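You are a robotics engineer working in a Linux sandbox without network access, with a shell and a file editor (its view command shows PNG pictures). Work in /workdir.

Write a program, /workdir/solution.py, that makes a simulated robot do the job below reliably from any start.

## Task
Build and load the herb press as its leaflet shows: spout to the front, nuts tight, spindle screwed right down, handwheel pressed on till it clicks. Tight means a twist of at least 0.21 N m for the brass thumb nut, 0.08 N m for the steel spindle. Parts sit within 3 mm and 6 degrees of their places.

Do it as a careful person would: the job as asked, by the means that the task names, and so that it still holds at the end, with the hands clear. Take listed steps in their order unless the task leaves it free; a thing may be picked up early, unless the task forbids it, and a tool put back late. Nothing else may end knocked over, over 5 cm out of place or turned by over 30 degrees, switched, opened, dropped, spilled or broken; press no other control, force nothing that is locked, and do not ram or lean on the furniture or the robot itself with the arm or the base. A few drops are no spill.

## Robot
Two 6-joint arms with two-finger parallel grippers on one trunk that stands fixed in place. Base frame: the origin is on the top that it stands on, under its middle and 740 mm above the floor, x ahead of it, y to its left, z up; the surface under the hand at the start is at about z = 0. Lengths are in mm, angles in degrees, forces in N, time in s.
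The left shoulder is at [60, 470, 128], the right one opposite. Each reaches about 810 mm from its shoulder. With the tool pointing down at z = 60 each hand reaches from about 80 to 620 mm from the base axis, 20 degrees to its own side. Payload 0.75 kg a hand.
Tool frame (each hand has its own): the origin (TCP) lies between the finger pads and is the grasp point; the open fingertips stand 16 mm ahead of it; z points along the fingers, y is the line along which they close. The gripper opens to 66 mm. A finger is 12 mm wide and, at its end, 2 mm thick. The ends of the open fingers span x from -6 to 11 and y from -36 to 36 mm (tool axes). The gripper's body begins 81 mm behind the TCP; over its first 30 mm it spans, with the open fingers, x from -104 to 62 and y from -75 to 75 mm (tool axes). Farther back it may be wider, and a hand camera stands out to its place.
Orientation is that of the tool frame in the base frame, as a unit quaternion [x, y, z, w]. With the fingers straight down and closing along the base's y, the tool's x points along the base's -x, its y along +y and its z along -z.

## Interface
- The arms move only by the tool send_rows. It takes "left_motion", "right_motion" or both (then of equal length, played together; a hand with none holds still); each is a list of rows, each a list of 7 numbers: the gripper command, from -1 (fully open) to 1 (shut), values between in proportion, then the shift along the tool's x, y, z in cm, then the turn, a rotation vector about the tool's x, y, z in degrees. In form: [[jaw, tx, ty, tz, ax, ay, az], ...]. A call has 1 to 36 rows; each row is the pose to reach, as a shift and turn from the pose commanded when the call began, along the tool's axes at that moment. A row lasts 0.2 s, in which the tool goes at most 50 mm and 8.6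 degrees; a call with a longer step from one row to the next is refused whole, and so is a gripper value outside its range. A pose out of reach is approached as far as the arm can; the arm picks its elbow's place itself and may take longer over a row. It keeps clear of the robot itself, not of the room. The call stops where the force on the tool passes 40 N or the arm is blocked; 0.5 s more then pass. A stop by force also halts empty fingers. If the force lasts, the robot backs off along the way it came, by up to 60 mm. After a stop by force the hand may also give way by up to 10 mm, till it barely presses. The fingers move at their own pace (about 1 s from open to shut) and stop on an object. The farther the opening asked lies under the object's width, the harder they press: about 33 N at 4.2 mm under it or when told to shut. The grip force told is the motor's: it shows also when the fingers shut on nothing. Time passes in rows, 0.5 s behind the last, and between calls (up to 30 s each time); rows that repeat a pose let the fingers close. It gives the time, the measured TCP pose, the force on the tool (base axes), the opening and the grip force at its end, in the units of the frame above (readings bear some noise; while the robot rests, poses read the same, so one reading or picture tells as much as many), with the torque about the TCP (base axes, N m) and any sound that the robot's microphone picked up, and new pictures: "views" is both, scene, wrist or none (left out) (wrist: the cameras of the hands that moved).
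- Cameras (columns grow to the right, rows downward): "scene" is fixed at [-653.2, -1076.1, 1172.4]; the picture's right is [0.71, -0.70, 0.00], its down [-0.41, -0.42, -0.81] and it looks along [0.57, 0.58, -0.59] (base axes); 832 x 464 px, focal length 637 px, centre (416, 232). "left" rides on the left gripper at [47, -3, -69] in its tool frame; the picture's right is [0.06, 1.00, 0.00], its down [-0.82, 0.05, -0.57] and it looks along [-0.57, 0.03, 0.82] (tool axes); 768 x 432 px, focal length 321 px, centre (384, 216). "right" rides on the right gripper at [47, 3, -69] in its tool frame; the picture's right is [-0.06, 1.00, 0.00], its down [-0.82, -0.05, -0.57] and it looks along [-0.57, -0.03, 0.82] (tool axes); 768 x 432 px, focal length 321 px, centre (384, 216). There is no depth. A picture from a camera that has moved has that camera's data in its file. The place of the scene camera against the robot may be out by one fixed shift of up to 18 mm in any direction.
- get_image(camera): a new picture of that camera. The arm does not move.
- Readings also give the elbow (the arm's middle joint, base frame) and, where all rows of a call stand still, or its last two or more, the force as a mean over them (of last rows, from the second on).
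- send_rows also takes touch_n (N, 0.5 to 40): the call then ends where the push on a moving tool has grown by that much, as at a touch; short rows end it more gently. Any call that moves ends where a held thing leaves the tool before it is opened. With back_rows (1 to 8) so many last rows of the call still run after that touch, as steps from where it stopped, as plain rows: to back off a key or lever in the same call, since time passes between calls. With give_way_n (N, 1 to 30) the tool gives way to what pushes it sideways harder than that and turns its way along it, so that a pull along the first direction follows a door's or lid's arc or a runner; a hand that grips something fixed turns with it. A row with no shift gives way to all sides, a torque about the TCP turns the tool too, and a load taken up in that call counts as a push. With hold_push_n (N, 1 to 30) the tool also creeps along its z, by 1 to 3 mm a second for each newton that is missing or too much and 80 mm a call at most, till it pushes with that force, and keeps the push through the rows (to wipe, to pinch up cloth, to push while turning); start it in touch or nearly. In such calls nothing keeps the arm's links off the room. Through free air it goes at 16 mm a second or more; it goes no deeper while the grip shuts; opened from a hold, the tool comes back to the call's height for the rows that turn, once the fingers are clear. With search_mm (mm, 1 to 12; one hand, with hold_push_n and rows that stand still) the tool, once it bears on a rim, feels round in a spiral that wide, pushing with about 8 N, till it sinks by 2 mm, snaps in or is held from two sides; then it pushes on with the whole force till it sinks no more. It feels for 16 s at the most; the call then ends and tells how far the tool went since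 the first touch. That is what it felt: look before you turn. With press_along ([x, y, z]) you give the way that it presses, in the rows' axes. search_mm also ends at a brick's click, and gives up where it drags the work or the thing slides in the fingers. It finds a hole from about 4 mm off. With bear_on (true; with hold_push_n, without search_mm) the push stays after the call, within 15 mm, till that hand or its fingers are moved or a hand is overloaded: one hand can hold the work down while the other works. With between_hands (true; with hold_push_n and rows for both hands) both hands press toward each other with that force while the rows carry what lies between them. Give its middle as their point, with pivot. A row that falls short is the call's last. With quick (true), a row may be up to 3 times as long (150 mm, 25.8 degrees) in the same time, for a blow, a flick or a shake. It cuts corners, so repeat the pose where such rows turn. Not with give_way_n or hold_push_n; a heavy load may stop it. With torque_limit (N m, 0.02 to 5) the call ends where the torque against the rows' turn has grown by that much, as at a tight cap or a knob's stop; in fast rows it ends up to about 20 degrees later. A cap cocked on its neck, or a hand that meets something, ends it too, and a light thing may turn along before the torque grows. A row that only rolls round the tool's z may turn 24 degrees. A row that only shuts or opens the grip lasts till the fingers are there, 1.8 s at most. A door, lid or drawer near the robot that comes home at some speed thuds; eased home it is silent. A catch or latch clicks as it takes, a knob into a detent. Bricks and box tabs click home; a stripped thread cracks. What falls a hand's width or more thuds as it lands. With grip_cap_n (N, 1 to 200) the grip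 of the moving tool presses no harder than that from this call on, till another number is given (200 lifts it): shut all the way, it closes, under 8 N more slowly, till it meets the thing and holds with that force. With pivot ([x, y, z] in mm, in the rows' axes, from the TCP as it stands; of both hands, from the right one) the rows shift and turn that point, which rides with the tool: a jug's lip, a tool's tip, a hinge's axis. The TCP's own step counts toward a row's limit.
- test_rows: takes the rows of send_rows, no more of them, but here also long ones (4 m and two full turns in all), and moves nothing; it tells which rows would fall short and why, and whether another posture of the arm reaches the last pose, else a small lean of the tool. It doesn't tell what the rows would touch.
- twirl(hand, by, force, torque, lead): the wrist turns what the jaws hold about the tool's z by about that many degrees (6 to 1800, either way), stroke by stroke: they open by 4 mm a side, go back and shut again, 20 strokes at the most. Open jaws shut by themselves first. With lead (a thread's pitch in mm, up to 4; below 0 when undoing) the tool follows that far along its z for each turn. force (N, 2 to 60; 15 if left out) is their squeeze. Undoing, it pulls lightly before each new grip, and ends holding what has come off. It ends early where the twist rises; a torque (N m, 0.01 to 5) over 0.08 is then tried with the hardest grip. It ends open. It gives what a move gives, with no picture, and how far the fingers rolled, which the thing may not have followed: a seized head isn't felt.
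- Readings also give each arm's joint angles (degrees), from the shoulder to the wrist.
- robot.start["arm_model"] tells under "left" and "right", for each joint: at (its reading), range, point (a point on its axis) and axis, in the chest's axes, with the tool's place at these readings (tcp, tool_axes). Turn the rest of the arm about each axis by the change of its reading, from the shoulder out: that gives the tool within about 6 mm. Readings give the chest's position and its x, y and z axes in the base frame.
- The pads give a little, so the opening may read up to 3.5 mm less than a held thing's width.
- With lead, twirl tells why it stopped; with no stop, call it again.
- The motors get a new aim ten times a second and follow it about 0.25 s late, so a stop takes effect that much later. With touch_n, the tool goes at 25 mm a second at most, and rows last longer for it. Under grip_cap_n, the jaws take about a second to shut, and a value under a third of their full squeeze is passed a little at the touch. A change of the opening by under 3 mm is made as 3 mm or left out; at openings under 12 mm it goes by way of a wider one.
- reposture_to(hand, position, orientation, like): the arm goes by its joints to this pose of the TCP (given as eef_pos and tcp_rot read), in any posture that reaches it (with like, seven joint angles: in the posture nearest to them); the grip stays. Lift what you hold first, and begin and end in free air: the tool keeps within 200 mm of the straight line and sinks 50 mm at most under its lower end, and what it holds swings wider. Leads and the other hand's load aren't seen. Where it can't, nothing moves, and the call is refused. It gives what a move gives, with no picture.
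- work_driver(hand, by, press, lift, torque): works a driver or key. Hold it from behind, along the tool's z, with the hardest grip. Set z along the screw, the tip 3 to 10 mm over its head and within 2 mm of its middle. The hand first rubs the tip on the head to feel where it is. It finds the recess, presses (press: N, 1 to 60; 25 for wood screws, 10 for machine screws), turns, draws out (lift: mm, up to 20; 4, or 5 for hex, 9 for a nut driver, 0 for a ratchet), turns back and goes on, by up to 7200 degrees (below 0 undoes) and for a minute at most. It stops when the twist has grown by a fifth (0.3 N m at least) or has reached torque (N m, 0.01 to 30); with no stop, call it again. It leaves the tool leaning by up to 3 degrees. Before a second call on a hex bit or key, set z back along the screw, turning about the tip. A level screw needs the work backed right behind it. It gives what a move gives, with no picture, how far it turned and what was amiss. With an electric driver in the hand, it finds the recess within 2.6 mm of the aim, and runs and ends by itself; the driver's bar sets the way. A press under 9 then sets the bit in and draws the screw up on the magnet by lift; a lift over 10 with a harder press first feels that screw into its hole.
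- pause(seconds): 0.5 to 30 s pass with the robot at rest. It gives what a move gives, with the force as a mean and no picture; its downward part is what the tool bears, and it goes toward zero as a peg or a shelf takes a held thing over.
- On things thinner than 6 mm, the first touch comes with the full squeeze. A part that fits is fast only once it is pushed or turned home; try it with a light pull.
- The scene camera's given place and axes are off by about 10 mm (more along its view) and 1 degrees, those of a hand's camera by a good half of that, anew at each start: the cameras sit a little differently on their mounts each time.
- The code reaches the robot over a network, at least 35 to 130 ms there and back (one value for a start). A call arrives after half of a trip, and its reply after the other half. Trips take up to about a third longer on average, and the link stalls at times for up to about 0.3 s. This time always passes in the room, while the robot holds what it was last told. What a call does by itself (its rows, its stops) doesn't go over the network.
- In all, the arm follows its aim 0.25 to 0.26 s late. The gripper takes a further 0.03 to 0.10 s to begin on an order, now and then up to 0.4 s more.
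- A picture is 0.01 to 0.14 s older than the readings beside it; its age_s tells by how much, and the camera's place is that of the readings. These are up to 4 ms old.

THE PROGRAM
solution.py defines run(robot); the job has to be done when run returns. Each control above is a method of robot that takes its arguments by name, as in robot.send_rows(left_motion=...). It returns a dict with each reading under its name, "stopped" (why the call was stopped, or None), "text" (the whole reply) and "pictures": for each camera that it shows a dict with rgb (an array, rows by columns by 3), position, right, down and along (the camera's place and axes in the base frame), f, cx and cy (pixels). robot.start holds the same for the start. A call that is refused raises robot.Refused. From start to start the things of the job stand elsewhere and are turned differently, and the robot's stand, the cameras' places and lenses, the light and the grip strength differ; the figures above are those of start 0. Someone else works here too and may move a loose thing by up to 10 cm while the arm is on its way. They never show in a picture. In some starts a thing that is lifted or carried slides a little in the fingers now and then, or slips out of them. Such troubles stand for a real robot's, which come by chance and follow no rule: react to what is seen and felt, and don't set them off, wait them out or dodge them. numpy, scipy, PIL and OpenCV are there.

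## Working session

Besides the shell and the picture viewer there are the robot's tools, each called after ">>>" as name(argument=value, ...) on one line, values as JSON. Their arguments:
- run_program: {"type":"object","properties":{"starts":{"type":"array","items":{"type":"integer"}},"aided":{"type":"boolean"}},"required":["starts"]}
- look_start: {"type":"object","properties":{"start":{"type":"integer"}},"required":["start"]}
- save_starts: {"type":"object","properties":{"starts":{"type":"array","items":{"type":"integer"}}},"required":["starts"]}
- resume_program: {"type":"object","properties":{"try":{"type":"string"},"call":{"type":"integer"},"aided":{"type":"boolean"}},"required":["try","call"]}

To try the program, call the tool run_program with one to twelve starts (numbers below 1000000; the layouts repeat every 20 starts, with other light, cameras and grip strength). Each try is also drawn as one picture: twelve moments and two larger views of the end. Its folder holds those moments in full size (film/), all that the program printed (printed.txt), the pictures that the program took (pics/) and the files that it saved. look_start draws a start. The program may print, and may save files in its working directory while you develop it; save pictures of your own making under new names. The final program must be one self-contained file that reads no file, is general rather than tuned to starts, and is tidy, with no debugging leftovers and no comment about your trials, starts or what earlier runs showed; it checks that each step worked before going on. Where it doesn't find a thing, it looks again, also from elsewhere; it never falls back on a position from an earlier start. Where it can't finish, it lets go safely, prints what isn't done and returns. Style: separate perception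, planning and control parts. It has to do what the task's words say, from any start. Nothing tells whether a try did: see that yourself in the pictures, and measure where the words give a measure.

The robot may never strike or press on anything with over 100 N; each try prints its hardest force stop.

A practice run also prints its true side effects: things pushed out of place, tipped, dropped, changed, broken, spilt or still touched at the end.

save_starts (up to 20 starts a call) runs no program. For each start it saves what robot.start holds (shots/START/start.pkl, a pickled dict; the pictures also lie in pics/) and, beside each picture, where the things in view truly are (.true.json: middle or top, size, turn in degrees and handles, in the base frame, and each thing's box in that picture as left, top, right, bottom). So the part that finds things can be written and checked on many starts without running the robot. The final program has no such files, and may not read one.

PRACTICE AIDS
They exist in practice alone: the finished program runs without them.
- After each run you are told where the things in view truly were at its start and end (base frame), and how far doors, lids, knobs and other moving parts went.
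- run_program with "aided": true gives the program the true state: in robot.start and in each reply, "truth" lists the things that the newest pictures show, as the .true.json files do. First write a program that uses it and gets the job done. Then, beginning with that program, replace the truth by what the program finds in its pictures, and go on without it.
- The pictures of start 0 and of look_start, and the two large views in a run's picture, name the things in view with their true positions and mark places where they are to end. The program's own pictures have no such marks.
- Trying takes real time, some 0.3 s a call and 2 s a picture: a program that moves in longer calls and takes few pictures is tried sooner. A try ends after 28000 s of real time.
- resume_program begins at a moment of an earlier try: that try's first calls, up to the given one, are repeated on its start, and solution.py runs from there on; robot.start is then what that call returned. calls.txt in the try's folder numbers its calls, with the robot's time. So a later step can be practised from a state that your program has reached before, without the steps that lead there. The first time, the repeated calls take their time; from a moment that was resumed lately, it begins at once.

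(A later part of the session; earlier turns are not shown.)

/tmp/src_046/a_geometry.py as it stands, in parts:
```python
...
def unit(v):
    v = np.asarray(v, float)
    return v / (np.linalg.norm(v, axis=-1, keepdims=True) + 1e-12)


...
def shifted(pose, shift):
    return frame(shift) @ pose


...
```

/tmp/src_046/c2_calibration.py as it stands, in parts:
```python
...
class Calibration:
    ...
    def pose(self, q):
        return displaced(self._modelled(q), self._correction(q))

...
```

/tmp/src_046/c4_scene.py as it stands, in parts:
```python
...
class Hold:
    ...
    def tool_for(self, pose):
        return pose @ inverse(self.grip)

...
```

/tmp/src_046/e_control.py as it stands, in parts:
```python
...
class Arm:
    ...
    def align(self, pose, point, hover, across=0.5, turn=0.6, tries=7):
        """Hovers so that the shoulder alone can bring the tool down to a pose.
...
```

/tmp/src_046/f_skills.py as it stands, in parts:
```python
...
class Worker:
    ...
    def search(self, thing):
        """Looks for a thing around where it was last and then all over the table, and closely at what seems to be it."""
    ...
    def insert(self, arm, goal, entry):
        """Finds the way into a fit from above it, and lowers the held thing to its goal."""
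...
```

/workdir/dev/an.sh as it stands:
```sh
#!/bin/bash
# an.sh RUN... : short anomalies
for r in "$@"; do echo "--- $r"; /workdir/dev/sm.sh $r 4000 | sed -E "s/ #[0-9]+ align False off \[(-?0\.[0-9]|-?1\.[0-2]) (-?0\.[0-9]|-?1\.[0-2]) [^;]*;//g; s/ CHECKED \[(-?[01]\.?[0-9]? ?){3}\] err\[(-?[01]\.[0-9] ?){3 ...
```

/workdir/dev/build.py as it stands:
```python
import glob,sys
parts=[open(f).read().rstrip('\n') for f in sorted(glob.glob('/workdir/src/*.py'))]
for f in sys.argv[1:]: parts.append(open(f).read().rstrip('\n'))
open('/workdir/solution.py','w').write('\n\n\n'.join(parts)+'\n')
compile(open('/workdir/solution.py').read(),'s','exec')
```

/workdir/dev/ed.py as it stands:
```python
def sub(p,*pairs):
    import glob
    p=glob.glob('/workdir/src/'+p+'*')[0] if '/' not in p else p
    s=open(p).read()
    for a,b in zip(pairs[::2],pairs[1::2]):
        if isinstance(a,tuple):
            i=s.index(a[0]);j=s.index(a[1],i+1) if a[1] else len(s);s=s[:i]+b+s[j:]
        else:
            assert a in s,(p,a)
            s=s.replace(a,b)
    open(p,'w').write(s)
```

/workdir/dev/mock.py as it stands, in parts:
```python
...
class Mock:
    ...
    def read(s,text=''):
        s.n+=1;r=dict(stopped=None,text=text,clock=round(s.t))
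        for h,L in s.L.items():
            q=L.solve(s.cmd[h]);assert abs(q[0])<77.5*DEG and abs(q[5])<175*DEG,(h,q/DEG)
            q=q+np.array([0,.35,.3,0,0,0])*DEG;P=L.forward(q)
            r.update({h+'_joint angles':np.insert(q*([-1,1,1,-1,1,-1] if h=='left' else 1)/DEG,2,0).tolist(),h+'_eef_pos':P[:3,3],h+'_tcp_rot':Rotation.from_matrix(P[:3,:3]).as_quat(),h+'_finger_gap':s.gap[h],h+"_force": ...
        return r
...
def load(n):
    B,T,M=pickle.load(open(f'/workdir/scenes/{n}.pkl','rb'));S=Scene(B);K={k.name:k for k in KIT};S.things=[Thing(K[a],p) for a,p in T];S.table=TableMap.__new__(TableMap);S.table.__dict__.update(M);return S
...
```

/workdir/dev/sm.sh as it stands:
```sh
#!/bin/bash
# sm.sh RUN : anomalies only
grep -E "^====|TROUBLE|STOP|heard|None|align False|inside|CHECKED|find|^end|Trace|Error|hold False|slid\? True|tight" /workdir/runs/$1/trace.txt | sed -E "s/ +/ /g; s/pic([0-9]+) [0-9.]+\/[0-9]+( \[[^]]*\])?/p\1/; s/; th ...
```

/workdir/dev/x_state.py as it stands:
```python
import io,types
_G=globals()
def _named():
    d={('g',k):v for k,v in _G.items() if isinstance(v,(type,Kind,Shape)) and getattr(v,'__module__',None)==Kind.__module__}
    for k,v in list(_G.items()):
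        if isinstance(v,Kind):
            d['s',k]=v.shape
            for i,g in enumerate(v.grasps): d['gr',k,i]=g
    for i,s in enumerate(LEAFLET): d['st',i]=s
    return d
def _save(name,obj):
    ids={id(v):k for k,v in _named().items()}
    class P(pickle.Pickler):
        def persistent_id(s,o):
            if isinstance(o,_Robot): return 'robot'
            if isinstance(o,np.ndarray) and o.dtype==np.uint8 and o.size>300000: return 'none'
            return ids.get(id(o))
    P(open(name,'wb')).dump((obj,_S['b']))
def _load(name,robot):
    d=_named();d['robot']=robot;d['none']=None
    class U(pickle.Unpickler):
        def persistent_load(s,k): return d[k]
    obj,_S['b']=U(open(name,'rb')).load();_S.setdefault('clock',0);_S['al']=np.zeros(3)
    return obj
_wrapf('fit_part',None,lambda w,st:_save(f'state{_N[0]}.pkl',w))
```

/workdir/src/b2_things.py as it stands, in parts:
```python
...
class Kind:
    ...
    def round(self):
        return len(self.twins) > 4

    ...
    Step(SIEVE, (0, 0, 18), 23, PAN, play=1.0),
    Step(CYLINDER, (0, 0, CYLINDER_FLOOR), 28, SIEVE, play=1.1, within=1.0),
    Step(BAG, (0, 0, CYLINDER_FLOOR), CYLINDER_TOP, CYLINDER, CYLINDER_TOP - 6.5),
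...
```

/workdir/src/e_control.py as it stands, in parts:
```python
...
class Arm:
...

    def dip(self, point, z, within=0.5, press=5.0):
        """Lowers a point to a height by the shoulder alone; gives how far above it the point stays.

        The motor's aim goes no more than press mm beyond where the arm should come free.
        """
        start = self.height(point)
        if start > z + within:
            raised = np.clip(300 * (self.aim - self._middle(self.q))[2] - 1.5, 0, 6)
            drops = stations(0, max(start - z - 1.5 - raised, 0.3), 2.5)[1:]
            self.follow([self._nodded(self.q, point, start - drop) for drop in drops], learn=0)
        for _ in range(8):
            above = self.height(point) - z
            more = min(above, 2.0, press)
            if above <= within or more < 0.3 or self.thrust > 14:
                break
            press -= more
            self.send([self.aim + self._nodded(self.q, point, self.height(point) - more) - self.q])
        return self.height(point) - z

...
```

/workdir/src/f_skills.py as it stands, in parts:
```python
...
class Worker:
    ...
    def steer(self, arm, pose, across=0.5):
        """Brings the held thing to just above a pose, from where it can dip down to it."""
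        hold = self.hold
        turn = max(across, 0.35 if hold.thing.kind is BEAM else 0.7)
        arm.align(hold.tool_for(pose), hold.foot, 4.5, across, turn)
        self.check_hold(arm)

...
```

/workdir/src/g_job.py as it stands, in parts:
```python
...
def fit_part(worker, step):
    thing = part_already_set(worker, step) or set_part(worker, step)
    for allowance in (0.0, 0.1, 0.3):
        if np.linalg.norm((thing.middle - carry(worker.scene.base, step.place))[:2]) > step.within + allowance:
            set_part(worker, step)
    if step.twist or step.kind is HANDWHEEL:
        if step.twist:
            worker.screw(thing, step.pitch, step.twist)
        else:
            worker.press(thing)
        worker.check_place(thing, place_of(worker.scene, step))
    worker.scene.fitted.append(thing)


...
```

>>> run_program(starts=[10,12], aided=true)

```text
start 10: the program ran to its end; ended at 1309 s after 826 calls; force stops 0; side effects: none; picture: runs/047_start10/film.png
truly, at the start (base frame, mm): drip pan middle [459.0, -84.0, 10.0], turned -4.0 degrees; brass sieve middle [343.0, 350.0, 27.0], turned -94.0 degrees; perforated cylinder middle [232.0, -262.0, 30.0], turned 130.0 degrees; herb bag middle [324.0, -271.0, 10.0], turned 31.0 degrees; white divider middle [338.0, 271.0, 25.0], turned -94.0 degrees; herb bag middle [359.0, -165.0, 10.0], turned -124.0 degrees; steel ram middle [597.0, -223.0, 15.0], turned 165.0 degrees; black pillar middle [480.0, 341.0, 59.0], turned -94.0 degrees; black pillar middle [476.0, 285.0, 59.0], turned -94.0 degrees; blue crossbeam middle [225.0, -25.0, 9.0], turned -107.0 degrees; brass thumb nut middle [415.0, 353.0, 18.0], turned -94.0 degrees; brass thumb nut middle [412.0, 303.0,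 18.0], turned -94.0 degrees; steel spindle middle [444.0, 187.0, 11.0], turned -104.0 degrees; red handwheel middle [228.0, 264.0, 9.0], turned -25.0 degrees; green sprayer middle [280.0, -405.0, 46.0], turned -59.0 degrees; green sprayer middle [230.0, -405.0, 46.0], turned 34.0 degrees
truly, at the end (base frame, mm): drip pan middle [339.0, 49.0, 24.0], turned -90.0 degrees; brass sieve middle [350.0, 50.0, 23.0], turned -124.0 degrees; perforated cylinder middle [349.0, 50.0, 53.0], turned -95.0 degrees; white divider middle [349.0, 50.0, 46.0], turned -110.0 degrees; steel ram middle [350.0, 50.0, 83.0], turned -179.0 degrees; black pillar middle [350.0, 122.0, 63.0], turned -124.0 degrees; black pillar middle [350.0, -22.0, 63.0], turned -124.0 degrees; blue crossbeam middle [350.0, 50.0, 121.0], turned -90.0 degrees; brass thumb nut middle [350.0, 122.0, 137.0], turned -143.0 degrees; brass thumb nut middle [350.0, -22.0, 137.0], turned -157.0 degrees; red handwheel middle [350.0, 50.0, 173.0], turned 34.0 degrees; green sprayer middle [280.0, -455.0, 46.0], turned -28.0 degrees; green sprayer middle [230.0, -455.0, 46.0], turned 65.0 degrees; green sprayer middle [280.0, -405.0, 46.0], turned -59.0 degrees; green sprayer middle [230.0, -405.0, 46.0], turned 34.0 degrees; green sprayer middle [280.0, -505.0, 46.0], turned 3.0 degrees
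Trying again: the herb bag is not where it was.
Trying again: the spindle is not where it was.
The press is built and loaded.

start 12: the program ran to its end; ended at 1255 s after 767 calls; force stops 0; side effects: none; picture: runs/047_start12/film.png
truly, at the start (base frame, mm): drip pan middle [479.0, -254.0, 10.0], turned -165.0 degrees; brass sieve middle [305.0, 323.0, 27.0], turned -71.0 degrees; perforated cylinder middle [232.0, 85.0, 30.0], turned 157.0 degrees; herb bag middle [457.0, -27.0, 10.0], turned 24.0 degrees; white divider middle [330.0, 247.0, 25.0], turned -71.0 degrees; herb bag middle [253.0, -201.0, 10.0], turned -83.0 degrees; steel ram middle [347.0, -155.0, 15.0], turned 5.0 degrees; black pillar middle [434.0, 366.0, 59.0], turned -71.0 degrees; black pillar middle [453.0, 312.0, 59.0], turned -71.0 degrees; blue crossbeam middle [153.0, -71.0, 9.0], turned 154.0 degrees; brass thumb nut middle [371.0, 352.0, 18.0], turned -71.0 degrees; brass thumb nut middle [387.0, 305.0, 18.0], turned -71.0 degrees; steel spindle middle [412.0, 256.0, 47.0], turned -71.0 degrees; red handwheel middle [99.0, 191.0, 9.0], turned 0.0 degrees; wooden parts board middle [378.0, 300.0, 20.0], turned -71.0 degrees; green sprayer middle [280.0, -405.0, 46.0], turned -59.0 degrees
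truly, at the end (base frame, mm): drip pan middle [339.0, 51.0, 24.0], turned -89.0 degrees; brass sieve middle [350.0, 52.0, 23.0], turned -176.0 degrees; perforated cylinder middle [349.0, 51.0, 53.0], turned 23.0 degrees; steel ram middle [349.0, 51.0, 83.0], turned 5.0 degrees; black pillar middle [350.0, 123.0, 63.0], turned -101.0 degrees; blue crossbeam middle [350.0, 50.0, 121.0], turned 90.0 degrees; brass thumb nut middle [350.0, 122.0, 137.0], turned -135.0 degrees; brass thumb nut middle [350.0, -22.0, 137.0], turned -106.0 degrees; steel spindle middle [350.0, 50.0, 137.0], turned -101.0 degrees; red handwheel middle [350.0, 50.0, 173.0], turned -149.0 degrees; green sprayer middle [280.0, -455.0, 46.0], turned -28.0 degrees; green sprayer middle [230.0, -455.0, 46.0], turned 65.0 degrees; green sprayer middle [280.0, -405.0, 46.0], turned -59.0 degrees; green sprayer middle [280.0, -505.0, 46.0], turned 3.0 degrees; green sprayer middle [230.0, -405.0, 46.0], turned 34.0 degrees; green sprayer middle [230.0, -505.0, 46.0], turned 96.0 degrees
The press is built and loaded.
```

```bash
cd /workdir; dev/an.sh 047_start10 047_start12; timeout 100 python3 dev/offs.py runs/047* | cut -c1-170 | grep -v -e mean -e '^sd'
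```

```text
--- 047_start10
 #41 drip pan; ok; #73 sieve; ok; #98 cylinder; ok; ok; #153 herb bag; #157 p42 locate herb bag .08/96 None; #157 TROUBLE the herb bag is not where it was; #157 herb bag; #161 p43 #163 pic44 .62/477 [0.1 0.3 0.2] find 2 .76 [93.5 -226.7 0.0] 0 err[0.5 0.3 0.0] tilt 0; #165 p45 #167 pic46 .55/28 find 4 .75 [93.3 -226.7 0.0] 0 err[0.3 0.3 0.0] tilt 0; inside True 122 [.20 -.25 -2.07] [.01 .76 .00] err[0.2 0.4 0.0] tilt 0; ok; #197 divider; inside True 158 [-.11 .18 -1.11] [.00 .00 .99] err[1.2 -0.6 0.0] tilt 0; ok; #222 herb bag; inside True 160 [.18 -.26 -1.19] [.00 .76 .00] err[0.2 -0.6 0.0] tilt 0; ok; #252 ram; ok; #279 pillar; ok; #310 pillar; ok; #340 crossbeam; ok; #373 thumb nut; ok; #451 tq; .11 .17 .23 .30 .31 .35 T; .28 .23 .17 .13 .23 .32 .42 T; ok; #473 thumb nut; ok; #592 tq; .10 .14 .18 .22 .24 .32 .33 T; .24 .31 .29 .35 T; ok; #612 spindle; #644 p130 locate spindle .23/257 None; #644 TROUBLE the spindle is not where it was; #644 spindle; #648 p131 #650 pic132 .48/114 [0.4 -0.0 0.3] find 2 .38 [-181.7 70.9 4.6][41.5 38.5 42.8] 81 err[-0.5 1.1 -0.5] tilt 81; #652 p133 #654 pic134 .53/154 [0.0 -0.4 0.1] find 4 .37 [-181.9 70.7 4.6][41.4 38.5 42.9] 81 err[-0.8 0.9 -0.5] tilt 81; ok; #752 tq; .15 .16 .18 .23 T; #766 align False off [1.5 -0.7 0.0 0.0 -0.1 0.3] h4.2 [-55 36 48 3 100 -160]; .31 .30 T; ok; #774 handwheel; ok; #822 {} heard: snap; ok;end 826 1308.8 1909 82;  

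--- 047_start12
 #41 drip pan; ok; #66 sieve; ok; #93 cylinder; ok; ok; #140 herb bag; inside True 104 [.25 -.26 -2.23] [.00 .69 .00] err[-0.7 0.0 0.0] tilt 0; ok; #165 divider; inside True 152 [-.12 .17 -.91] [.00 .00 1.00] err[-0.7 -1.0 0.0] tilt 0; ok; #196 herb bag; inside True 160 [.20 -.30 -1.36] [.01 .95 .00] err[-0.7 -1.0 0.0] tilt 0; ok; #223 ram; ok; #247 pillar; ok; #286 pillar; ok; #331 crossbeam; ok; #376 thumb nut; ok; #464 tq; .10 .15 .22 .22 .23 .32 .31 .30 .22 .17 T; .13 .25 .33 .34 T; ok; #492 thumb nut; ok; #596 tq; .16 .21 .23 .25 .31 .32 .28 .24 .19 T; .34 .30 T; ok; #616 spindle; ok; #703 tq; .19 .20 T; .17 .23 T; ok; #717 handwheel; ok; #763 {} heard: snap; ok;end 767 1255.2 1781 60;  

== drip pan
047_start10  r20   holderr 0.8 0.5 | align -0.0 -0.1 | dip 0.6 -1.2 | seen 0.0 -1.2 | err 0.5 -0.3 | true -11 -1
047_start12  r10   holderr -0.1 -0.7 | align -0.1 0.4 | dip -0.7 -1.0 | seen -0.1 -0.7 | err 0.5 0.2 | true -11 -1
== sieve
047_start10  l0    holderr 0.5 -0.2 | align 0.1 0.1 | dip 0.1 -0.0 | seen -0.1 -0.3 | err -0.1 -0.2 | true 0 0
047_start12  l0    holderr -0.6 -0.7 | align -0.2 -0.0 | dip -1.1 0.6 | seen -0.6 0.6 | err -0.5 -0.4 | true 0 1
== cylinder
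047_start10  l0    holderr 0.3 -0.7 | align -0.0 -0.2 | dip -0.4 0.6 | seen -0.7 1.2 | err -0.2 -0.7 | true 0 1
047_start12  l0    holderr -0.1 -0.9 | align -0.2 0.5 | dip -0.5 0.2 | seen -0.0 0.6 | err -0.4 -0.2 | true 0 1
== herb bag
047_start10  r16   holderr -0.2 0.5 | align -0.5 -0.2 | dip -1.1 -0.1 | seen | err 0.2 0.4 | true 0 -1
047_start10  r-16  holderr 0.4 -0.2 | align 0.1 -0.2 | dip -0.4 0.4 | seen | err 0.2 -0.6 | true 0 0
047_start12  r16   holderr 0.2 -0.1 | align 0.1 -0.4 | dip -0.2 -1.3 | seen | err -0.7 0.0 | true 0 1
047_start12  r16   holderr -0.8 -0.5 | align 0.3 -0.4 | dip -0.4 -0.2 | seen | err -0.7 -1.0 | true 0 2
== divider
047_start10  l0    holderr 0.1 -0.2 | align 0.4 -0.0 | dip 0.3 0.0 | seen | err 1.2 -0.6 | true -1 0
047_start12  l0    holderr -0.9 -0.2 | align -0.5 0.3 | dip -0.2 0.3 | seen | err -0.7 -1.0 | true 0 2
== ram
047_start10  r16   holderr 0.4 0.9 | align -0.3 -0.2 | dip -0.3 0.6 | seen -0.6 -0.5 | err -0.5 -0.4 | true 0 0
047_start12  r16   holderr -0.2 -0.5 | align 0.2 0.4 | dip -0.3 -0.6 | seen -1.5 0.2 | err -0.4 -0.8 | true -1 1
```

```bash
cd /workdir; awk '/==== .* cylinder/,/==== .* herb bag/' runs/047_start12/trace.txt | cut -c1-220; awk '/==== .* cylinder/,/==== .* herb bag/' runs/047_start10/trace.txt | cut -c1-220; cat > /tmp/tr.py <<'E'
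import sys,pickle,numpy as np
sys.path.insert(0,'dev')
import logs
P,B=pickle.load(open(f'runs/{sys.argv[1]}/log.pkl','rb'))
last={}
for i,p in enumerate(P):
    for t in p.get('truth') or []:
        if t['name'] in sys.argv[2:]:
            c=tuple(t['centre'])
            if last.get(t['name'])!=c and abs(c[0]-345)<15 and c[2]<60: print(i,p['n'],t['name'],c)
            last[t['name']]=c
E
timeout 100 python3 /tmp/tr.py 047_start12 'drip pan' 'brass sieve' 'perforated cylinder'
```

```text
==== #93 t=165.3 cylinder
#93 t=165.3 PICK cylinder left 0 True [-117.4 35.4 0.0][0.0 0.0 0.0]
  #96 pic30 0.57/529 [0.9 0.4 -0.1]     locate cylinder 0.45/364 [-116.7 34.7 -0.9][0.6 0.1 -60.0] err[1.6 -0.2 -0.9] true[-118 35 30] tilt 0
  #97 align True off [-0.2 -0.9 0.0 -0.0 -0.0 0.1] h5.3 [-66 17 95 -1 66 -6]
  #98 pic31 0.56/477 [0.2 0.2 -0.1]     locate cylinder 0.47/362 [-116.6 34.7 -1.1][0.8 -0.2 -60.0] err[1.8 -0.4 -1.1] true[-118 35 30] tilt 0
  #98 align True off [-0.2 -0.4 0.0 -0.3 -0.1 0.0] h5.5 [-66 17 95 -1 66 -6]
  #99 align True off [-0.7 -0.0 0.0 0.0 0.0 -0.0] h3.7 
  #101 dip to 42.9 short -1.5 xy [-1.1 1.2] F [0.3, 0.9, 0.7]
  #102 gripped gap 50.0 32.7 [-1.8 0.0 -1.5 0.0 -0.2 0.0]
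  #104 pic32 0.60/409 [0.0 -0.1 -0.1]     hold True 0.46/358 0.47/358 [-1.4 0.3 -2.4 -0.4 -0.6 -0.0] [-116.5 35.1 25.0][0.3 -0.0 -60.0]  err[0.7 -0.9 0.0] true[-117 36 55] tilt 0
  #106 pic33 0.65/155 [-0.1 -0.0 -0.0]     hold True 0.58/359 0.58/359 [-1.4 0.3 -2.8 -0.5 -0.8 -0.0] [0.9 2.3 82.4][0.2 0.1 -119.7]  err[0.1 -0.6 -0.6] true[1 3 113] tilt 0
  #107 align True off [0.6 1.6 0.0 0.1 -0.0 0.2] h4.6 [-56 33 68 0 77 63]
  #108 pic34 0.71/187 [-0.1 -0.1 -0.0]     slid? False 0.65/358 0.65/358  err[-0.1 -0.1 -0.5] true[1 1 62] tilt 0
  #110 align True off [-0.0 0.1 0.0 -0.1 -0.0 -0.0] h4.9 
  #113 dip to 23.0 short 0.4 xy [-0.5 0.9] F [-0.3, 1.0, -1.5]
     let go gap 60.0
  #116 pic35 0.65/335 [0.1 0.0 -0.1]     locate cylinder 0.55/344 [-0.0 1.3 22.8][-0.3 0.4 0.0] err[-0.2 -0.5 -0.2] true[0 2 53] tilt 0
     CHECKED [-0.3 1.7 -0.2]  err[-0.2 -0.5 -0.2] true[0 2 53] tilt 0
#116 t=197.0 PICK cylinder left 0 True [-0.0 1.3 22.8][-0.3 0.4 0.0]
  #119 pic36 0.66/287 [-0.1 0.2 0.1]     locate cylinder 0.51/341 [-0.3 1.6 23.2][-0.1 0.3 -45.0] err[-0.3 -0.2 0.2] true[0 2 53] tilt 0
  #120 align True off [0.1 -0.1 0.0 0.2 0.0 -0.1] h6.9 [-56 32 66 -0 80 -11]
  #121 pic37 0.68/253 [-0.1 0.3 0.1]     locate cylinder 0.57/334 [-0.4 1.6 23.2][0.1 0.2 -45.0] err[-0.3 -0.2 0.2] true[0 2 53] tilt 0
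  #121 align True off [0.0 0.2 0.0 0.1 -0.2 -0.1] h7.1 [-56 32 66 -0 80 -11]
  #122 align True off [0.7 -0.0 0.0 0.1 -0.2 -0.0] h6.2 
  #125 dip to 67.2 short -0.2 xy [0.4 0.1] F [0.8, -0.2, 1.0]
  #126 gripped gap 50.0 33.3 [0.4 0.0 -0.2 0.0 0.3 0.0]
  #128 pic38 0.63/164 [0.1 0.0 0.1]     hold True 0.57/356 0.61/356 [-2.3 0.1 -2.2 -0.1 -0.4 -0.0] [-0.1 3.1 47.7][0.1 -0.2 -45.1]  err[-0.1 0.0 -1.3] true[0 3 79] tilt 0
  #130 pic39 0.65/145 [-0.2 -0.1 0.1]     hold True 0.58/358 0.58/358 [-2.3 0.1 -2.7 -0.2 -0.6 -0.0] [1.6 0.3 85.0][-0.1 0.4 -119.8]  err[-0.5 -0.5 -1.0] true[2 1 116] tilt 0
  #131 align True off [0.2 0.8 0.0 0.2 0.2 0.1] h4.6 [-56 33 68 0 77 64]
  #132 pic40 0.70/180 [0.2 -0.1 0.0]     slid? False 0.65/357 0.65/358  err[-0.1 -0.9 -0.4] true[1 1 62] tilt 0
  #133 align True off [-0.2 0.5 0.0 0.0 -0.1 -0.1] h2.2 
  #137 dip to 23.0 short -0.3 xy [-0.5 0.2] F [-1.2, 0.3, 1.3]
     let go gap 60.0
  #140 pic41 0.65/331 [-0.2 0.1 -0.1]     locate cylinder 0.52/350 [-0.0 0.6 22.8][-0.7 0.4 0.0] err[-0.4 -0.2 -0.2] true[0 1 53] tilt 0
     CHECKED [-0.7 1.0 -0.2]  err[-0.4 -0.2 -0.2] true[0 1 53] tilt 0
==== #140 t=228.4 herb bag
==== #98 t=158.2 cylinder
#98 t=158.2 PICK cylinder right -16 True [-118.4 -311.8 0.0][0.0 0.0 0.0]
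  #102 pic30 0.45/31      locate cylinder 0.58/296 [-118.3 -311.3 -1.8][-0.6 0.2 45.1] err[-0.6 0.8 -1.8] true[-118 -312 30] tilt 0
  #103 align True off [0.3 -0.7 0.0 0.1 -0.2 0.1] h5.1 [51 1 120 1 73 5]
  #104 pic31 0.00/0      locate cylinder 0.57/296 [-118.2 -311.0 -2.0][-0.7 0.2 45.1] err[-0.6 1.1 -2.0] true[-118 -312 30] tilt 0
  #104 align True off [0.3 -1.0 0.0 0.0 -0.1 0.1] h5.3 [51 1 120 1 73 5]
  #105 align True off [0.9 0.1 0.0 0.0 -0.1 0.1] h4.1 
  #107 dip to 41.3 short -1.3 xy [0.3 -0.3] F [-0.8, -1.1, -1.2]
  #108 gripped gap 50.2 25.9 [0.3 0.0 -1.3 0.0 -0.1 0.0]
  #110 pic32 0.00/0      hold True 0.54/296 0.54/296 [0.7 0.5 -2.3 -0.4 0.1 -1.0] [-118.3 -310.8 25.3][-0.2 0.1 45.6]  err[-0.4 0.2 -0.7] true[-118 -311 56] tilt 0
  #114 pic33 0.67/385 [-0.6 -0.0 0.1]     hold True 0.68/296 0.68/296 [0.7 0.5 -2.7 -0.4 0.1 -1.1] [-0.2 0.6 83.1][-0.2 -0.3 -179.9]  err[-0.3 -0.6 -0.9] true[0 1 114] tilt 0
  #115 align True off [-1.1 -0.9 -0.0 -0.1 0.1 -0.2] h-0.7 [67 49 43 -14 81 -111]
  #116 pic34 0.66/241 [0.1 -0.2 0.3]     slid? False 0.50/296 0.50/296  err[0.0 -0.1 -0.4] true[-1 -1 57] tilt 0
  #120 align True off [-0.3 -0.2 0.0 -0.0 0.1 0.2] h4.2 
  #123 dip to 23.0 short -0.1 xy [-1.0 -0.8] F [-2.5, -6.5, 1.0]
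     let go gap 60.2
  #126 pic35 0.66/384 [0.1 0.1 0.0]     locate cylinder 0.50/212 [-0.5 -0.7 21.6][-1.2 0.3 0.0] err[-0.2 -0.6 -1.4] true[-1 0 53] tilt 0
     CHECKED [-1.8 -0.4 -1.4]  err[-0.2 -0.6 -1.4] true[-1 0 53] tilt 0
#126 t=202.3 PICK cylinder left 0 True [-0.5 -0.7 21.6][-1.2 0.3 0.0]
  #131 pic36 0.64/330 [-0.2 -0.1 -0.2]     locate cylinder 0.55/365 [-0.2 -0.4 22.8][-0.5 -0.0 -60.0] err[0.5 -0.4 -0.2] true[-1 0 53] tilt 0
  #132 align True off [-0.7 -0.4 0.0 -0.1 -0.1 0.1] h5.6 [-56 35 62 4 85 6]
  #133 pic37 0.66/288 [0.1 -0.0 -0.0]     locate cylinder 0.58/354 [-0.5 -0.4 22.9][-0.1 -0.2 -60.0] err[0.5 -0.5 -0.1] true[-1 0 53] tilt 0
  #133 align True off [-0.6 -0.3 0.0 -0.2 -0.5 0.1] h5.4 [-56 35 62 4 85 6]
  #135 align True off [0.3 0.1 0.0 0.0 0.0 -0.0] h4.4 
  #139 dip to 66.9 short -1.1 xy [0.6 -0.2] F [-0.9, 2.5, 0.5]
  #140 gripped gap 49.9 25.9 [0.4 0.0 -1.1 0.0 -0.0 0.0]
  #142 pic38 0.70/157 [0.2 -0.0 0.1]     hold True 0.58/357 0.57/355 [-0.7 -0.0 -1.9 0.1 -0.4 0.0] [-0.8 0.3 46.1][0.3 -0.5 -60.3]  err[0.4 0.0 -0.9] true[-1 0 77] tilt 1
  #144 pic39 0.66/151 [-0.1 0.1 -0.1]     hold True 0.56/357 0.56/357 [-0.7 0.0 -2.0 0.0 -0.3 0.0] [-0.9 1.4 79.8][0.1 -0.4 -60.0]  err[0.2 -0.8 -0.2] true[-1 2 110] tilt 0
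  #145 align True off [0.3 1.0 0.0 0.1 -0.1 0.2] h4.1 [-56 36 64 4 83 6]
  #146 pic40 0.68/154 [-0.2 -0.1 -0.0]     slid? False 0.58/357 0.58/357  err[0.3 -0.7 0.0] true[0 1 61] tilt 0
  #148 align True off [-0.0 -0.2 0.0 0.0 0.0 0.1] h5.2 
  #150 dip to 23.0 short -0.1 xy [-0.4 0.6] F [-1.5, 1.7, 2.6]
     let go gap 60.2
  #153 pic41 0.65/320 [0.0 -0.1 0.2]     locate cylinder 0.58/282 [-0.7 1.2 22.1][0.9 -1.7 0.0] err[-0.2 -0.7 -0.9] true[0 1 53] tilt 0
     CHECKED [0.2 -0.6 -0.9]  err[-0.2 -0.7 -0.9] true[0 1 53] tilt 0
==== #153 t=239.0 herb bag
22 56 drip pan (339.0, 50.0, 35.0)
23 66 drip pan (339.0, 49.0, 24.0)
28 82 brass sieve (352.0, 52.0, 30.0)
29 93 drip pan (339.0, 50.0, 24.0)
29 93 brass sieve (350.0, 51.0, 23.0)
35 116 perforated cylinder (350.0, 52.0, 53.0)
38 128 drip pan (339.0, 51.0, 24.0)
38 128 brass sieve (350.0, 52.0, 23.0)
41 140 perforated cylinder (350.0, 51.0, 53.0)
47 165 perforated cylinder (349.0, 52.0, 53.0)
65 247 perforated cylinder (349.0, 51.0, 53.0)
```

```bash
cd /workdir; cat > dev/drift.py <<'E'
import re,sys,glob,numpy as np,collections
runs=sys.argv[1:] or sorted(glob.glob('runs/03[89]*')+glob.glob('runs/04[0-9]*'))
D=collections.defaultdict(list)
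for r in runs:
    try: T=open(r+'/trace.txt').read();by=float(re.search(r'base \[(\S+) (\S+)',T).group(2))
    except: continue
    for sec in T.split('==== ')[1:]:
        kind=' '.join(sec.split('\n')[0].split()[2:]);state=0
        for l in sec.split('\n'):
            m=re.search(r'PICK [a-z ]+ (left|right) (-?\d+) \w+ \[(\S+) (\S+) ',l)
            if m: side=m.group(1);state='pick';at=np.array([350+float(m.group(3)),by+float(m.group(4))])
            if 'slid?' in l: state='place';at=np.array([350,by])
            if 'SCREW' in l: break
            m=re.search(r'align \w+ off \[(\S+) (\S+) .*h(\S+)',l)
            if m: al=np.array(m.groups()[:2],float);h=float(m.group(3));first=True
            m=re.search(r'dip to (\S+) short (\S+) xy \[(\S+) (\S+)\]',l)
            if m and state and first and abs(float(m.group(2)))<2.2:
                first=False;d=np.array(m.groups()[2:],float)-al;u=at-[60,470 if side=='left' else -470];R=np.linalg.norm(u);u/=R
                D[state,kind].append((d@u,(d[1]*u[0]-d[0]*u[1])*(1 if side=='left' else -1),R,h,float(m.group(1))))
for k,v in sorted(D.items()): v=np.array(v);print(k,len(v),'mean',v.mean(0).round(2),'sd',v.std(0).round(2))
A=np.vstack([v for k,v in D.items() if k[0]=='place'])
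for lo,hi in((0,400),(400,470),(470,520),(520,580),(580,640),(640,900)):
    s=A[(A[:,2]>=lo)&(A[:,2]<hi)];print(lo,len(s),s.mean(0).round(2) if len(s) else '',s.std(0).round(2) if len(s) else '')
E
timeout 100 python3 dev/drift.py 2>&1 | cut -c1-150
```

```text
('pick', 'crossbeam') 15 mean [-4.4000e-01  2.3000e-01  4.3218e+02  3.8500e+00  7.9900e+00] sd [ 0.4   0.35 72.39  0.89  0.83]
('pick', 'cylinder') 19 mean [-4.4000e-01 -5.0000e-02  4.3823e+02  4.2700e+00  4.5630e+01] sd [ 0.7   0.39 84.86  1.04  7.39]
('pick', 'divider') 16 mean [-9.0000e-02 -7.0000e-02  3.4468e+02  4.5400e+00  2.9000e+01] sd [ 0.59  0.3  38.69  1.06  0.47]
('pick', 'drip pan') 16 mean [-1.4000e-01  7.0000e-02  3.9973e+02  4.5200e+00  1.3000e+01] sd [  0.5    0.52 116.43   0.74   0.83]
('pick', 'handwheel') 14 mean [-4.2000e-01  3.0000e-02  3.0607e+02  3.5500e+00  9.5200e+00] sd [ 0.63  0.38 78.71  0.76  0.56]
('pick', 'herb bag') 32 mean [-2.5000e-01 -0.0000e+00  4.9393e+02  4.2600e+00  1.2990e+01] sd [  0.59   0.4  102.43   1.22   1.43]
('pick', 'pillar') 29 mean [-3.5000e-01 -9.0000e-02  4.3909e+02  4.5000e+00  8.9820e+01] sd [ 0.59  0.43 29.8   1.07  3.61]
('pick', 'ram') 15 mean [-3.3000e-01  7.0000e-02  5.4042e+02  4.5900e+00  1.9070e+01] sd [ 0.89  0.52 79.33  1.06  1.51]
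('pick', 'sieve') 16 mean [7.0000e-02 6.0000e-02 3.0456e+02 4.0800e+00 2.9320e+01] sd [ 0.36  0.42 26.77  0.38  0.56]
('pick', 'spindle') 19 mean [ 3.2000e-01 -5.0000e-02  4.4181e+02  4.1800e+00  3.6880e+01] sd [ 0.51  0.33 56.85  1.42 28.76]
('pick', 'thumb nut') 34 mean [ 2.7000e-01 -2.0000e-02  3.8974e+02  4.2600e+00  1.7060e+01] sd [ 0.76  0.39 43.16  0.94  6.53]
('place', 'crossbeam') 19 mean [ 2.3000e-01 -6.0000e-02  5.0355e+02  4.7700e+00  1.3392e+02] sd [ 0.59  0.34 46.85  1.85  7.52]
('place', 'cylinder') 18 mean [-4.5000e-01 -8.0000e-02  5.3482e+02  4.2900e+00  2.3000e+01] sd [ 0.49  0.36 55.14  1.74  0.  ]
('place', 'divider') 16 mean [2.6000e-01 1.5000e-01 5.1703e+02 4.7000e+00 8.2860e+01] sd [ 0.87  0.3  47.76  1.2   1.06]
('place', 'drip pan') 16 mean [-9.8000e-01  1.7000e-01  5.8515e+02  5.1200e+00  1.5880e+01] sd [ 0.68  0.68 53.8   2.78  0.48]
('place', 'handwheel') 28 mean [ 2.0000e-02 -5.0000e-02  5.1752e+02  6.9600e+00  1.7455e+02] sd [ 0.55  0.39 40.6   2.62  7.02]
('place', 'herb bag') 30 mean [-2.2000e-01 -2.0000e-02  5.4501e+02  5.2900e+00  7.5250e+01] sd [ 0.63  0.44 60.33  1.43 14.03]
('place', 'pillar') 33 mean [3.7000e-01 1.0000e-01 5.1689e+02 5.1900e+00 1.3149e+02] sd [ 0.67  0.37 47.04  1.91 12.98]
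('place', 'ram') 16 mean [-5.8000e-01  5.0000e-02  5.7954e+02  5.2100e+00  7.6000e+01] sd [ 0.67  0.63 56.78  2.01  2.65]
('place', 'sieve') 16 mean [-5.2000e-01  1.0000e-01  5.1703e+02  4.0100e+00  1.8120e+01] sd [ 0.36  0.36 47.76  1.39  0.28]
('place', 'spindle') 14 mean [ 1.4000e-01 -2.0000e-02  5.2363e+02  5.1600e+00  1.2057e+02] sd [ 0.64  0.3  45.2   1.57  6.57]
('place', 'thumb nut') 29 mean [-6.0000e-02 -1.5000e-01  5.0891e+02  5.0600e+00  1.3750e+02] sd [ 0.43  0.46 42.62  1.49  0.  ]
0 0  
400 25 [1.4000e-01 3.0000e-02 4.3200e+02 4.8600e+00 1.0679e+02] [ 0.61  0.46  0.    1.41 46.9 ]
470 128 [-6.0000e-02 -2.0000e-02  5.0725e+02  5.1800e+00  1.0862e+02] [ 0.66  0.4  11.48  1.94 51.08]
520 15 [-2.9000e-01  5.0000e-02  5.5218e+02  5.2300e+00  1.0135e+02] [ 0.86  0.53  0.24  1.63 52.  ]
580 63 [-2.6000e-01 -4.0000e-02  5.9704e+02  5.1500e+00  7.8280e+01] [ 0.76  0.39  9.16  2.39 48.05]
640 4 [-3.6000e-01  1.2400e+00  6.8429e+02  7.2000e+00  4.4500e+01] [ 0.78  0.16  0.    2.26 28.64]
```

```bash
cd /workdir; cat > /tmp/e1.py <<'E'
import sys; sys.path.insert(0,'dev')
from ed import sub
sub('b2_','play=1.1, within=1.0','play=1.1, within=1.4')
sub('g_','for allowance in (0.0, 0.1, 0.3):','for allowance in (0.0, 0.3):')
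sub('f_','''        arm.align(hold.tool_for(pose), hold.foot, 4.5, across, turn)
''','''        arm.align(hold.tool_for(shifted(pose, -arm.creep(pose[:3, 3]))), hold.foot, 4.5, across, turn)
''')
sub('e_','''    def dip(self, point''','''    def creep(self, place):
        """How far the elbow lets the tool drift while it dips to a place."""
        away = place - self.linkage.shoulder
        return 0.005 * away[2] * unit(away * [1, 1, 0])

    def dip(self, point''')
E
python3 /tmp/e1.py; export OMP_NUM_THREADS=1; timeout 500 python3 dev/mock.py 3; python3 dev/build.py dev/x_log.py dev/x_state.py
```

```text
The press is built and loaded.
3 pan:l20 siev:l0 cyli:r-16 bag:r16 divi:l0 bag:r16 ram:r16 pill:l0 pill:l25 cros:r25 nut:l-3 nut:l0 nut:l-16 nut:r0 spin:l-91@163,325 spin:l45 spin:l0 hand:l8 (119, 'siev:l0') calls 545 cpu 13
```

>>> run_program(starts=[14,16], aided=true)

```text
start 14: the program ran to its end; ended at 1222 s after 776 calls; force stops 0; side effects: none; picture: runs/048_start14/film.png
truly, at the start (base frame, mm): drip pan middle [149.0, -259.0, 10.0], turned -77.0 degrees; brass sieve middle [347.0, 364.0, 27.0], turned -93.0 degrees; perforated cylinder middle [477.0, -176.0, 30.0], turned 130.0 degrees; herb bag middle [454.0, -93.0, 10.0], turned -95.0 degrees; white divider middle [343.0, 284.0, 25.0], turned -93.0 degrees; herb bag middle [476.0, 27.0, 10.0], turned -39.0 degrees; steel ram middle [367.0, -115.0, 15.0], turned 161.0 degrees; black pillar middle [484.0, 358.0, 59.0], turned -93.0 degrees; black pillar middle [481.0, 301.0, 59.0], turned -93.0 degrees; blue crossbeam middle [197.0, -18.0, 9.0], turned -132.0 degrees; brass thumb nut middle [420.0, 368.0, 18.0], turned -93.0 degrees; brass thumb nut middle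 [417.0, 318.0, 18.0], turned -93.0 degrees; red handwheel middle [165.0, 196.0, 9.0], turned -158.0 degrees; wooden parts board middle [407.0, 316.0, 20.0], turned -93.0 degrees; green sprayer middle [280.0, -405.0, 46.0], turned -59.0 degrees; green sprayer middle [230.0, -405.0, 46.0], turned 34.0 degrees
truly, at the end (base frame, mm): drip pan middle [339.0, 49.0, 24.0], turned -91.0 degrees; brass sieve middle [350.0, 50.0, 23.0], turned 147.0 degrees; perforated cylinder middle [349.0, 49.0, 53.0], turned -125.0 degrees; steel ram middle [349.0, 49.0, 83.0], turned 162.0 degrees; black pillar middle [349.0, 122.0, 63.0], turned -123.0 degrees; black pillar middle [350.0, -22.0, 63.0], turned -121.0 degrees; blue crossbeam middle [350.0, 50.0, 121.0], turned -90.0 degrees; brass thumb nut middle [350.0, 122.0, 137.0], turned -142.0 degrees; brass thumb nut middle [350.0, -22.0, 137.0], turned -97.0 degrees; red handwheel middle [350.0, 50.0, 173.0], turned -142.0 degrees; green sprayer middle [280.0, -455.0, 46.0], turned -28.0 degrees; green sprayer middle [230.0, -455.0, 46.0], turned 65.0 degrees; green sprayer middle [280.0, -405.0, 46.0], turned -59.0 degrees; green sprayer middle [280.0, -505.0, 46.0], turned 3.0 degrees; green sprayer middle [230.0, -405.0, 46.0], turned 34.0 degrees; green sprayer middle [230.0, -505.0, 46.0], turned 96.0 degrees
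The press is built and loaded.

start 16: the program ran to its end; ended at 1443 s after 692 calls; force stops 0; side effects: none; picture: runs/048_start16/film.png
truly, at the start (base frame, mm): drip pan middle [222.0, -222.0, 10.0], turned -67.0 degrees; brass sieve middle [303.0, 313.0, 27.0], turned -81.0 degrees; perforated cylinder middle [456.0, 22.0, 30.0], turned 101.0 degrees; herb bag middle [268.0, 51.0, 10.0], turned -131.0 degrees; white divider middle [317.0, 234.0, 25.0], turned -81.0 degrees; herb bag middle [647.0, -114.0, 10.0], turned -155.0 degrees; steel ram middle [393.0, -154.0, 15.0], turned 75.0 degrees; black pillar middle [439.0, 336.0, 59.0], turned -81.0 degrees; black pillar middle [448.0, 279.0, 59.0], turned -81.0 degrees; blue crossbeam middle [180.0, 43.0, 9.0], turned -104.0 degrees; brass thumb nut middle [373.0, 332.0, 18.0], turned -81.0 degrees; brass thumb nut middle [382.0, 283.0, 18.0], turned -81.0 degrees; steel spindle middle [398.0, 231.0, 47.0], turned -81.0 degrees; red handwheel middle [167.0, 186.0, 9.0], turned 80.0 degrees; wooden parts board middle [372.0, 279.0, 20.0], turned -81.0 degrees; green sprayer middle [280.0, -405.0, 46.0], turned -59.0 degrees
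truly, at the end (base frame, mm): white divider middle [317.0, 232.0, 25.0], turned -81.0 degrees; steel ram middle [393.0, -154.0, 15.0], turned 75.0 degrees; black pillar middle [440.0, 333.0, 59.0], turned -81.0 degrees; black pillar middle [449.0, 277.0, 59.0], turned -81.0 degrees; blue crossbeam middle [180.0, 43.0, 9.0], turned -104.0 degrees; brass thumb nut middle [375.0, 330.0, 18.0], turned -81.0 degrees; brass thumb nut middle [383.0, 280.0, 18.0], turned -81.0 degrees; steel spindle middle [399.0, 228.0, 47.0], turned -81.0 degrees; red handwheel middle [167.0, 186.0, 9.0], turned 80.0 degrees; green sprayer middle [280.0, -455.0, 46.0], turned -28.0 degrees; green sprayer middle [230.0, -455.0, 46.0], turned 65.0 degrees; green sprayer middle [280.0, -405.0, 46.0], turned -59.0 degrees; green sprayer middle [280.0, -505.0, 46.0], turned 3.0 degrees; green sprayer middle [230.0, -405.0, 46.0], turned 34.0 degrees; green sprayer middle [230.0, -505.0, 46.0], turned 96.0 degrees; pink sprayer holder middle [255.0, -455.0, 24.0], turned -90.0 degrees
Trying again: the herb bag is not in its place.
Trying again: the herb bag is not where it was.
Trying again: the herb bag is not where it was.
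Trying again: the herb bag is not in its place.
Trying again: the herb bag is not in its place.
Trying again: the herb bag was not found.
Trying again: the herb bag was missed by the fingers.
Trying again: the herb bag was not found.
Trying again: the herb bag was not found.
Trying again: the herb bag was not found.
Trying again: the herb bag was not found.
Stopped: the herb bag was not found. Not done: herb bag, divider, herb bag, ram, pillar, pillar, crossbeam, thumb nut, thumb nut, spindle, handwheel.
```

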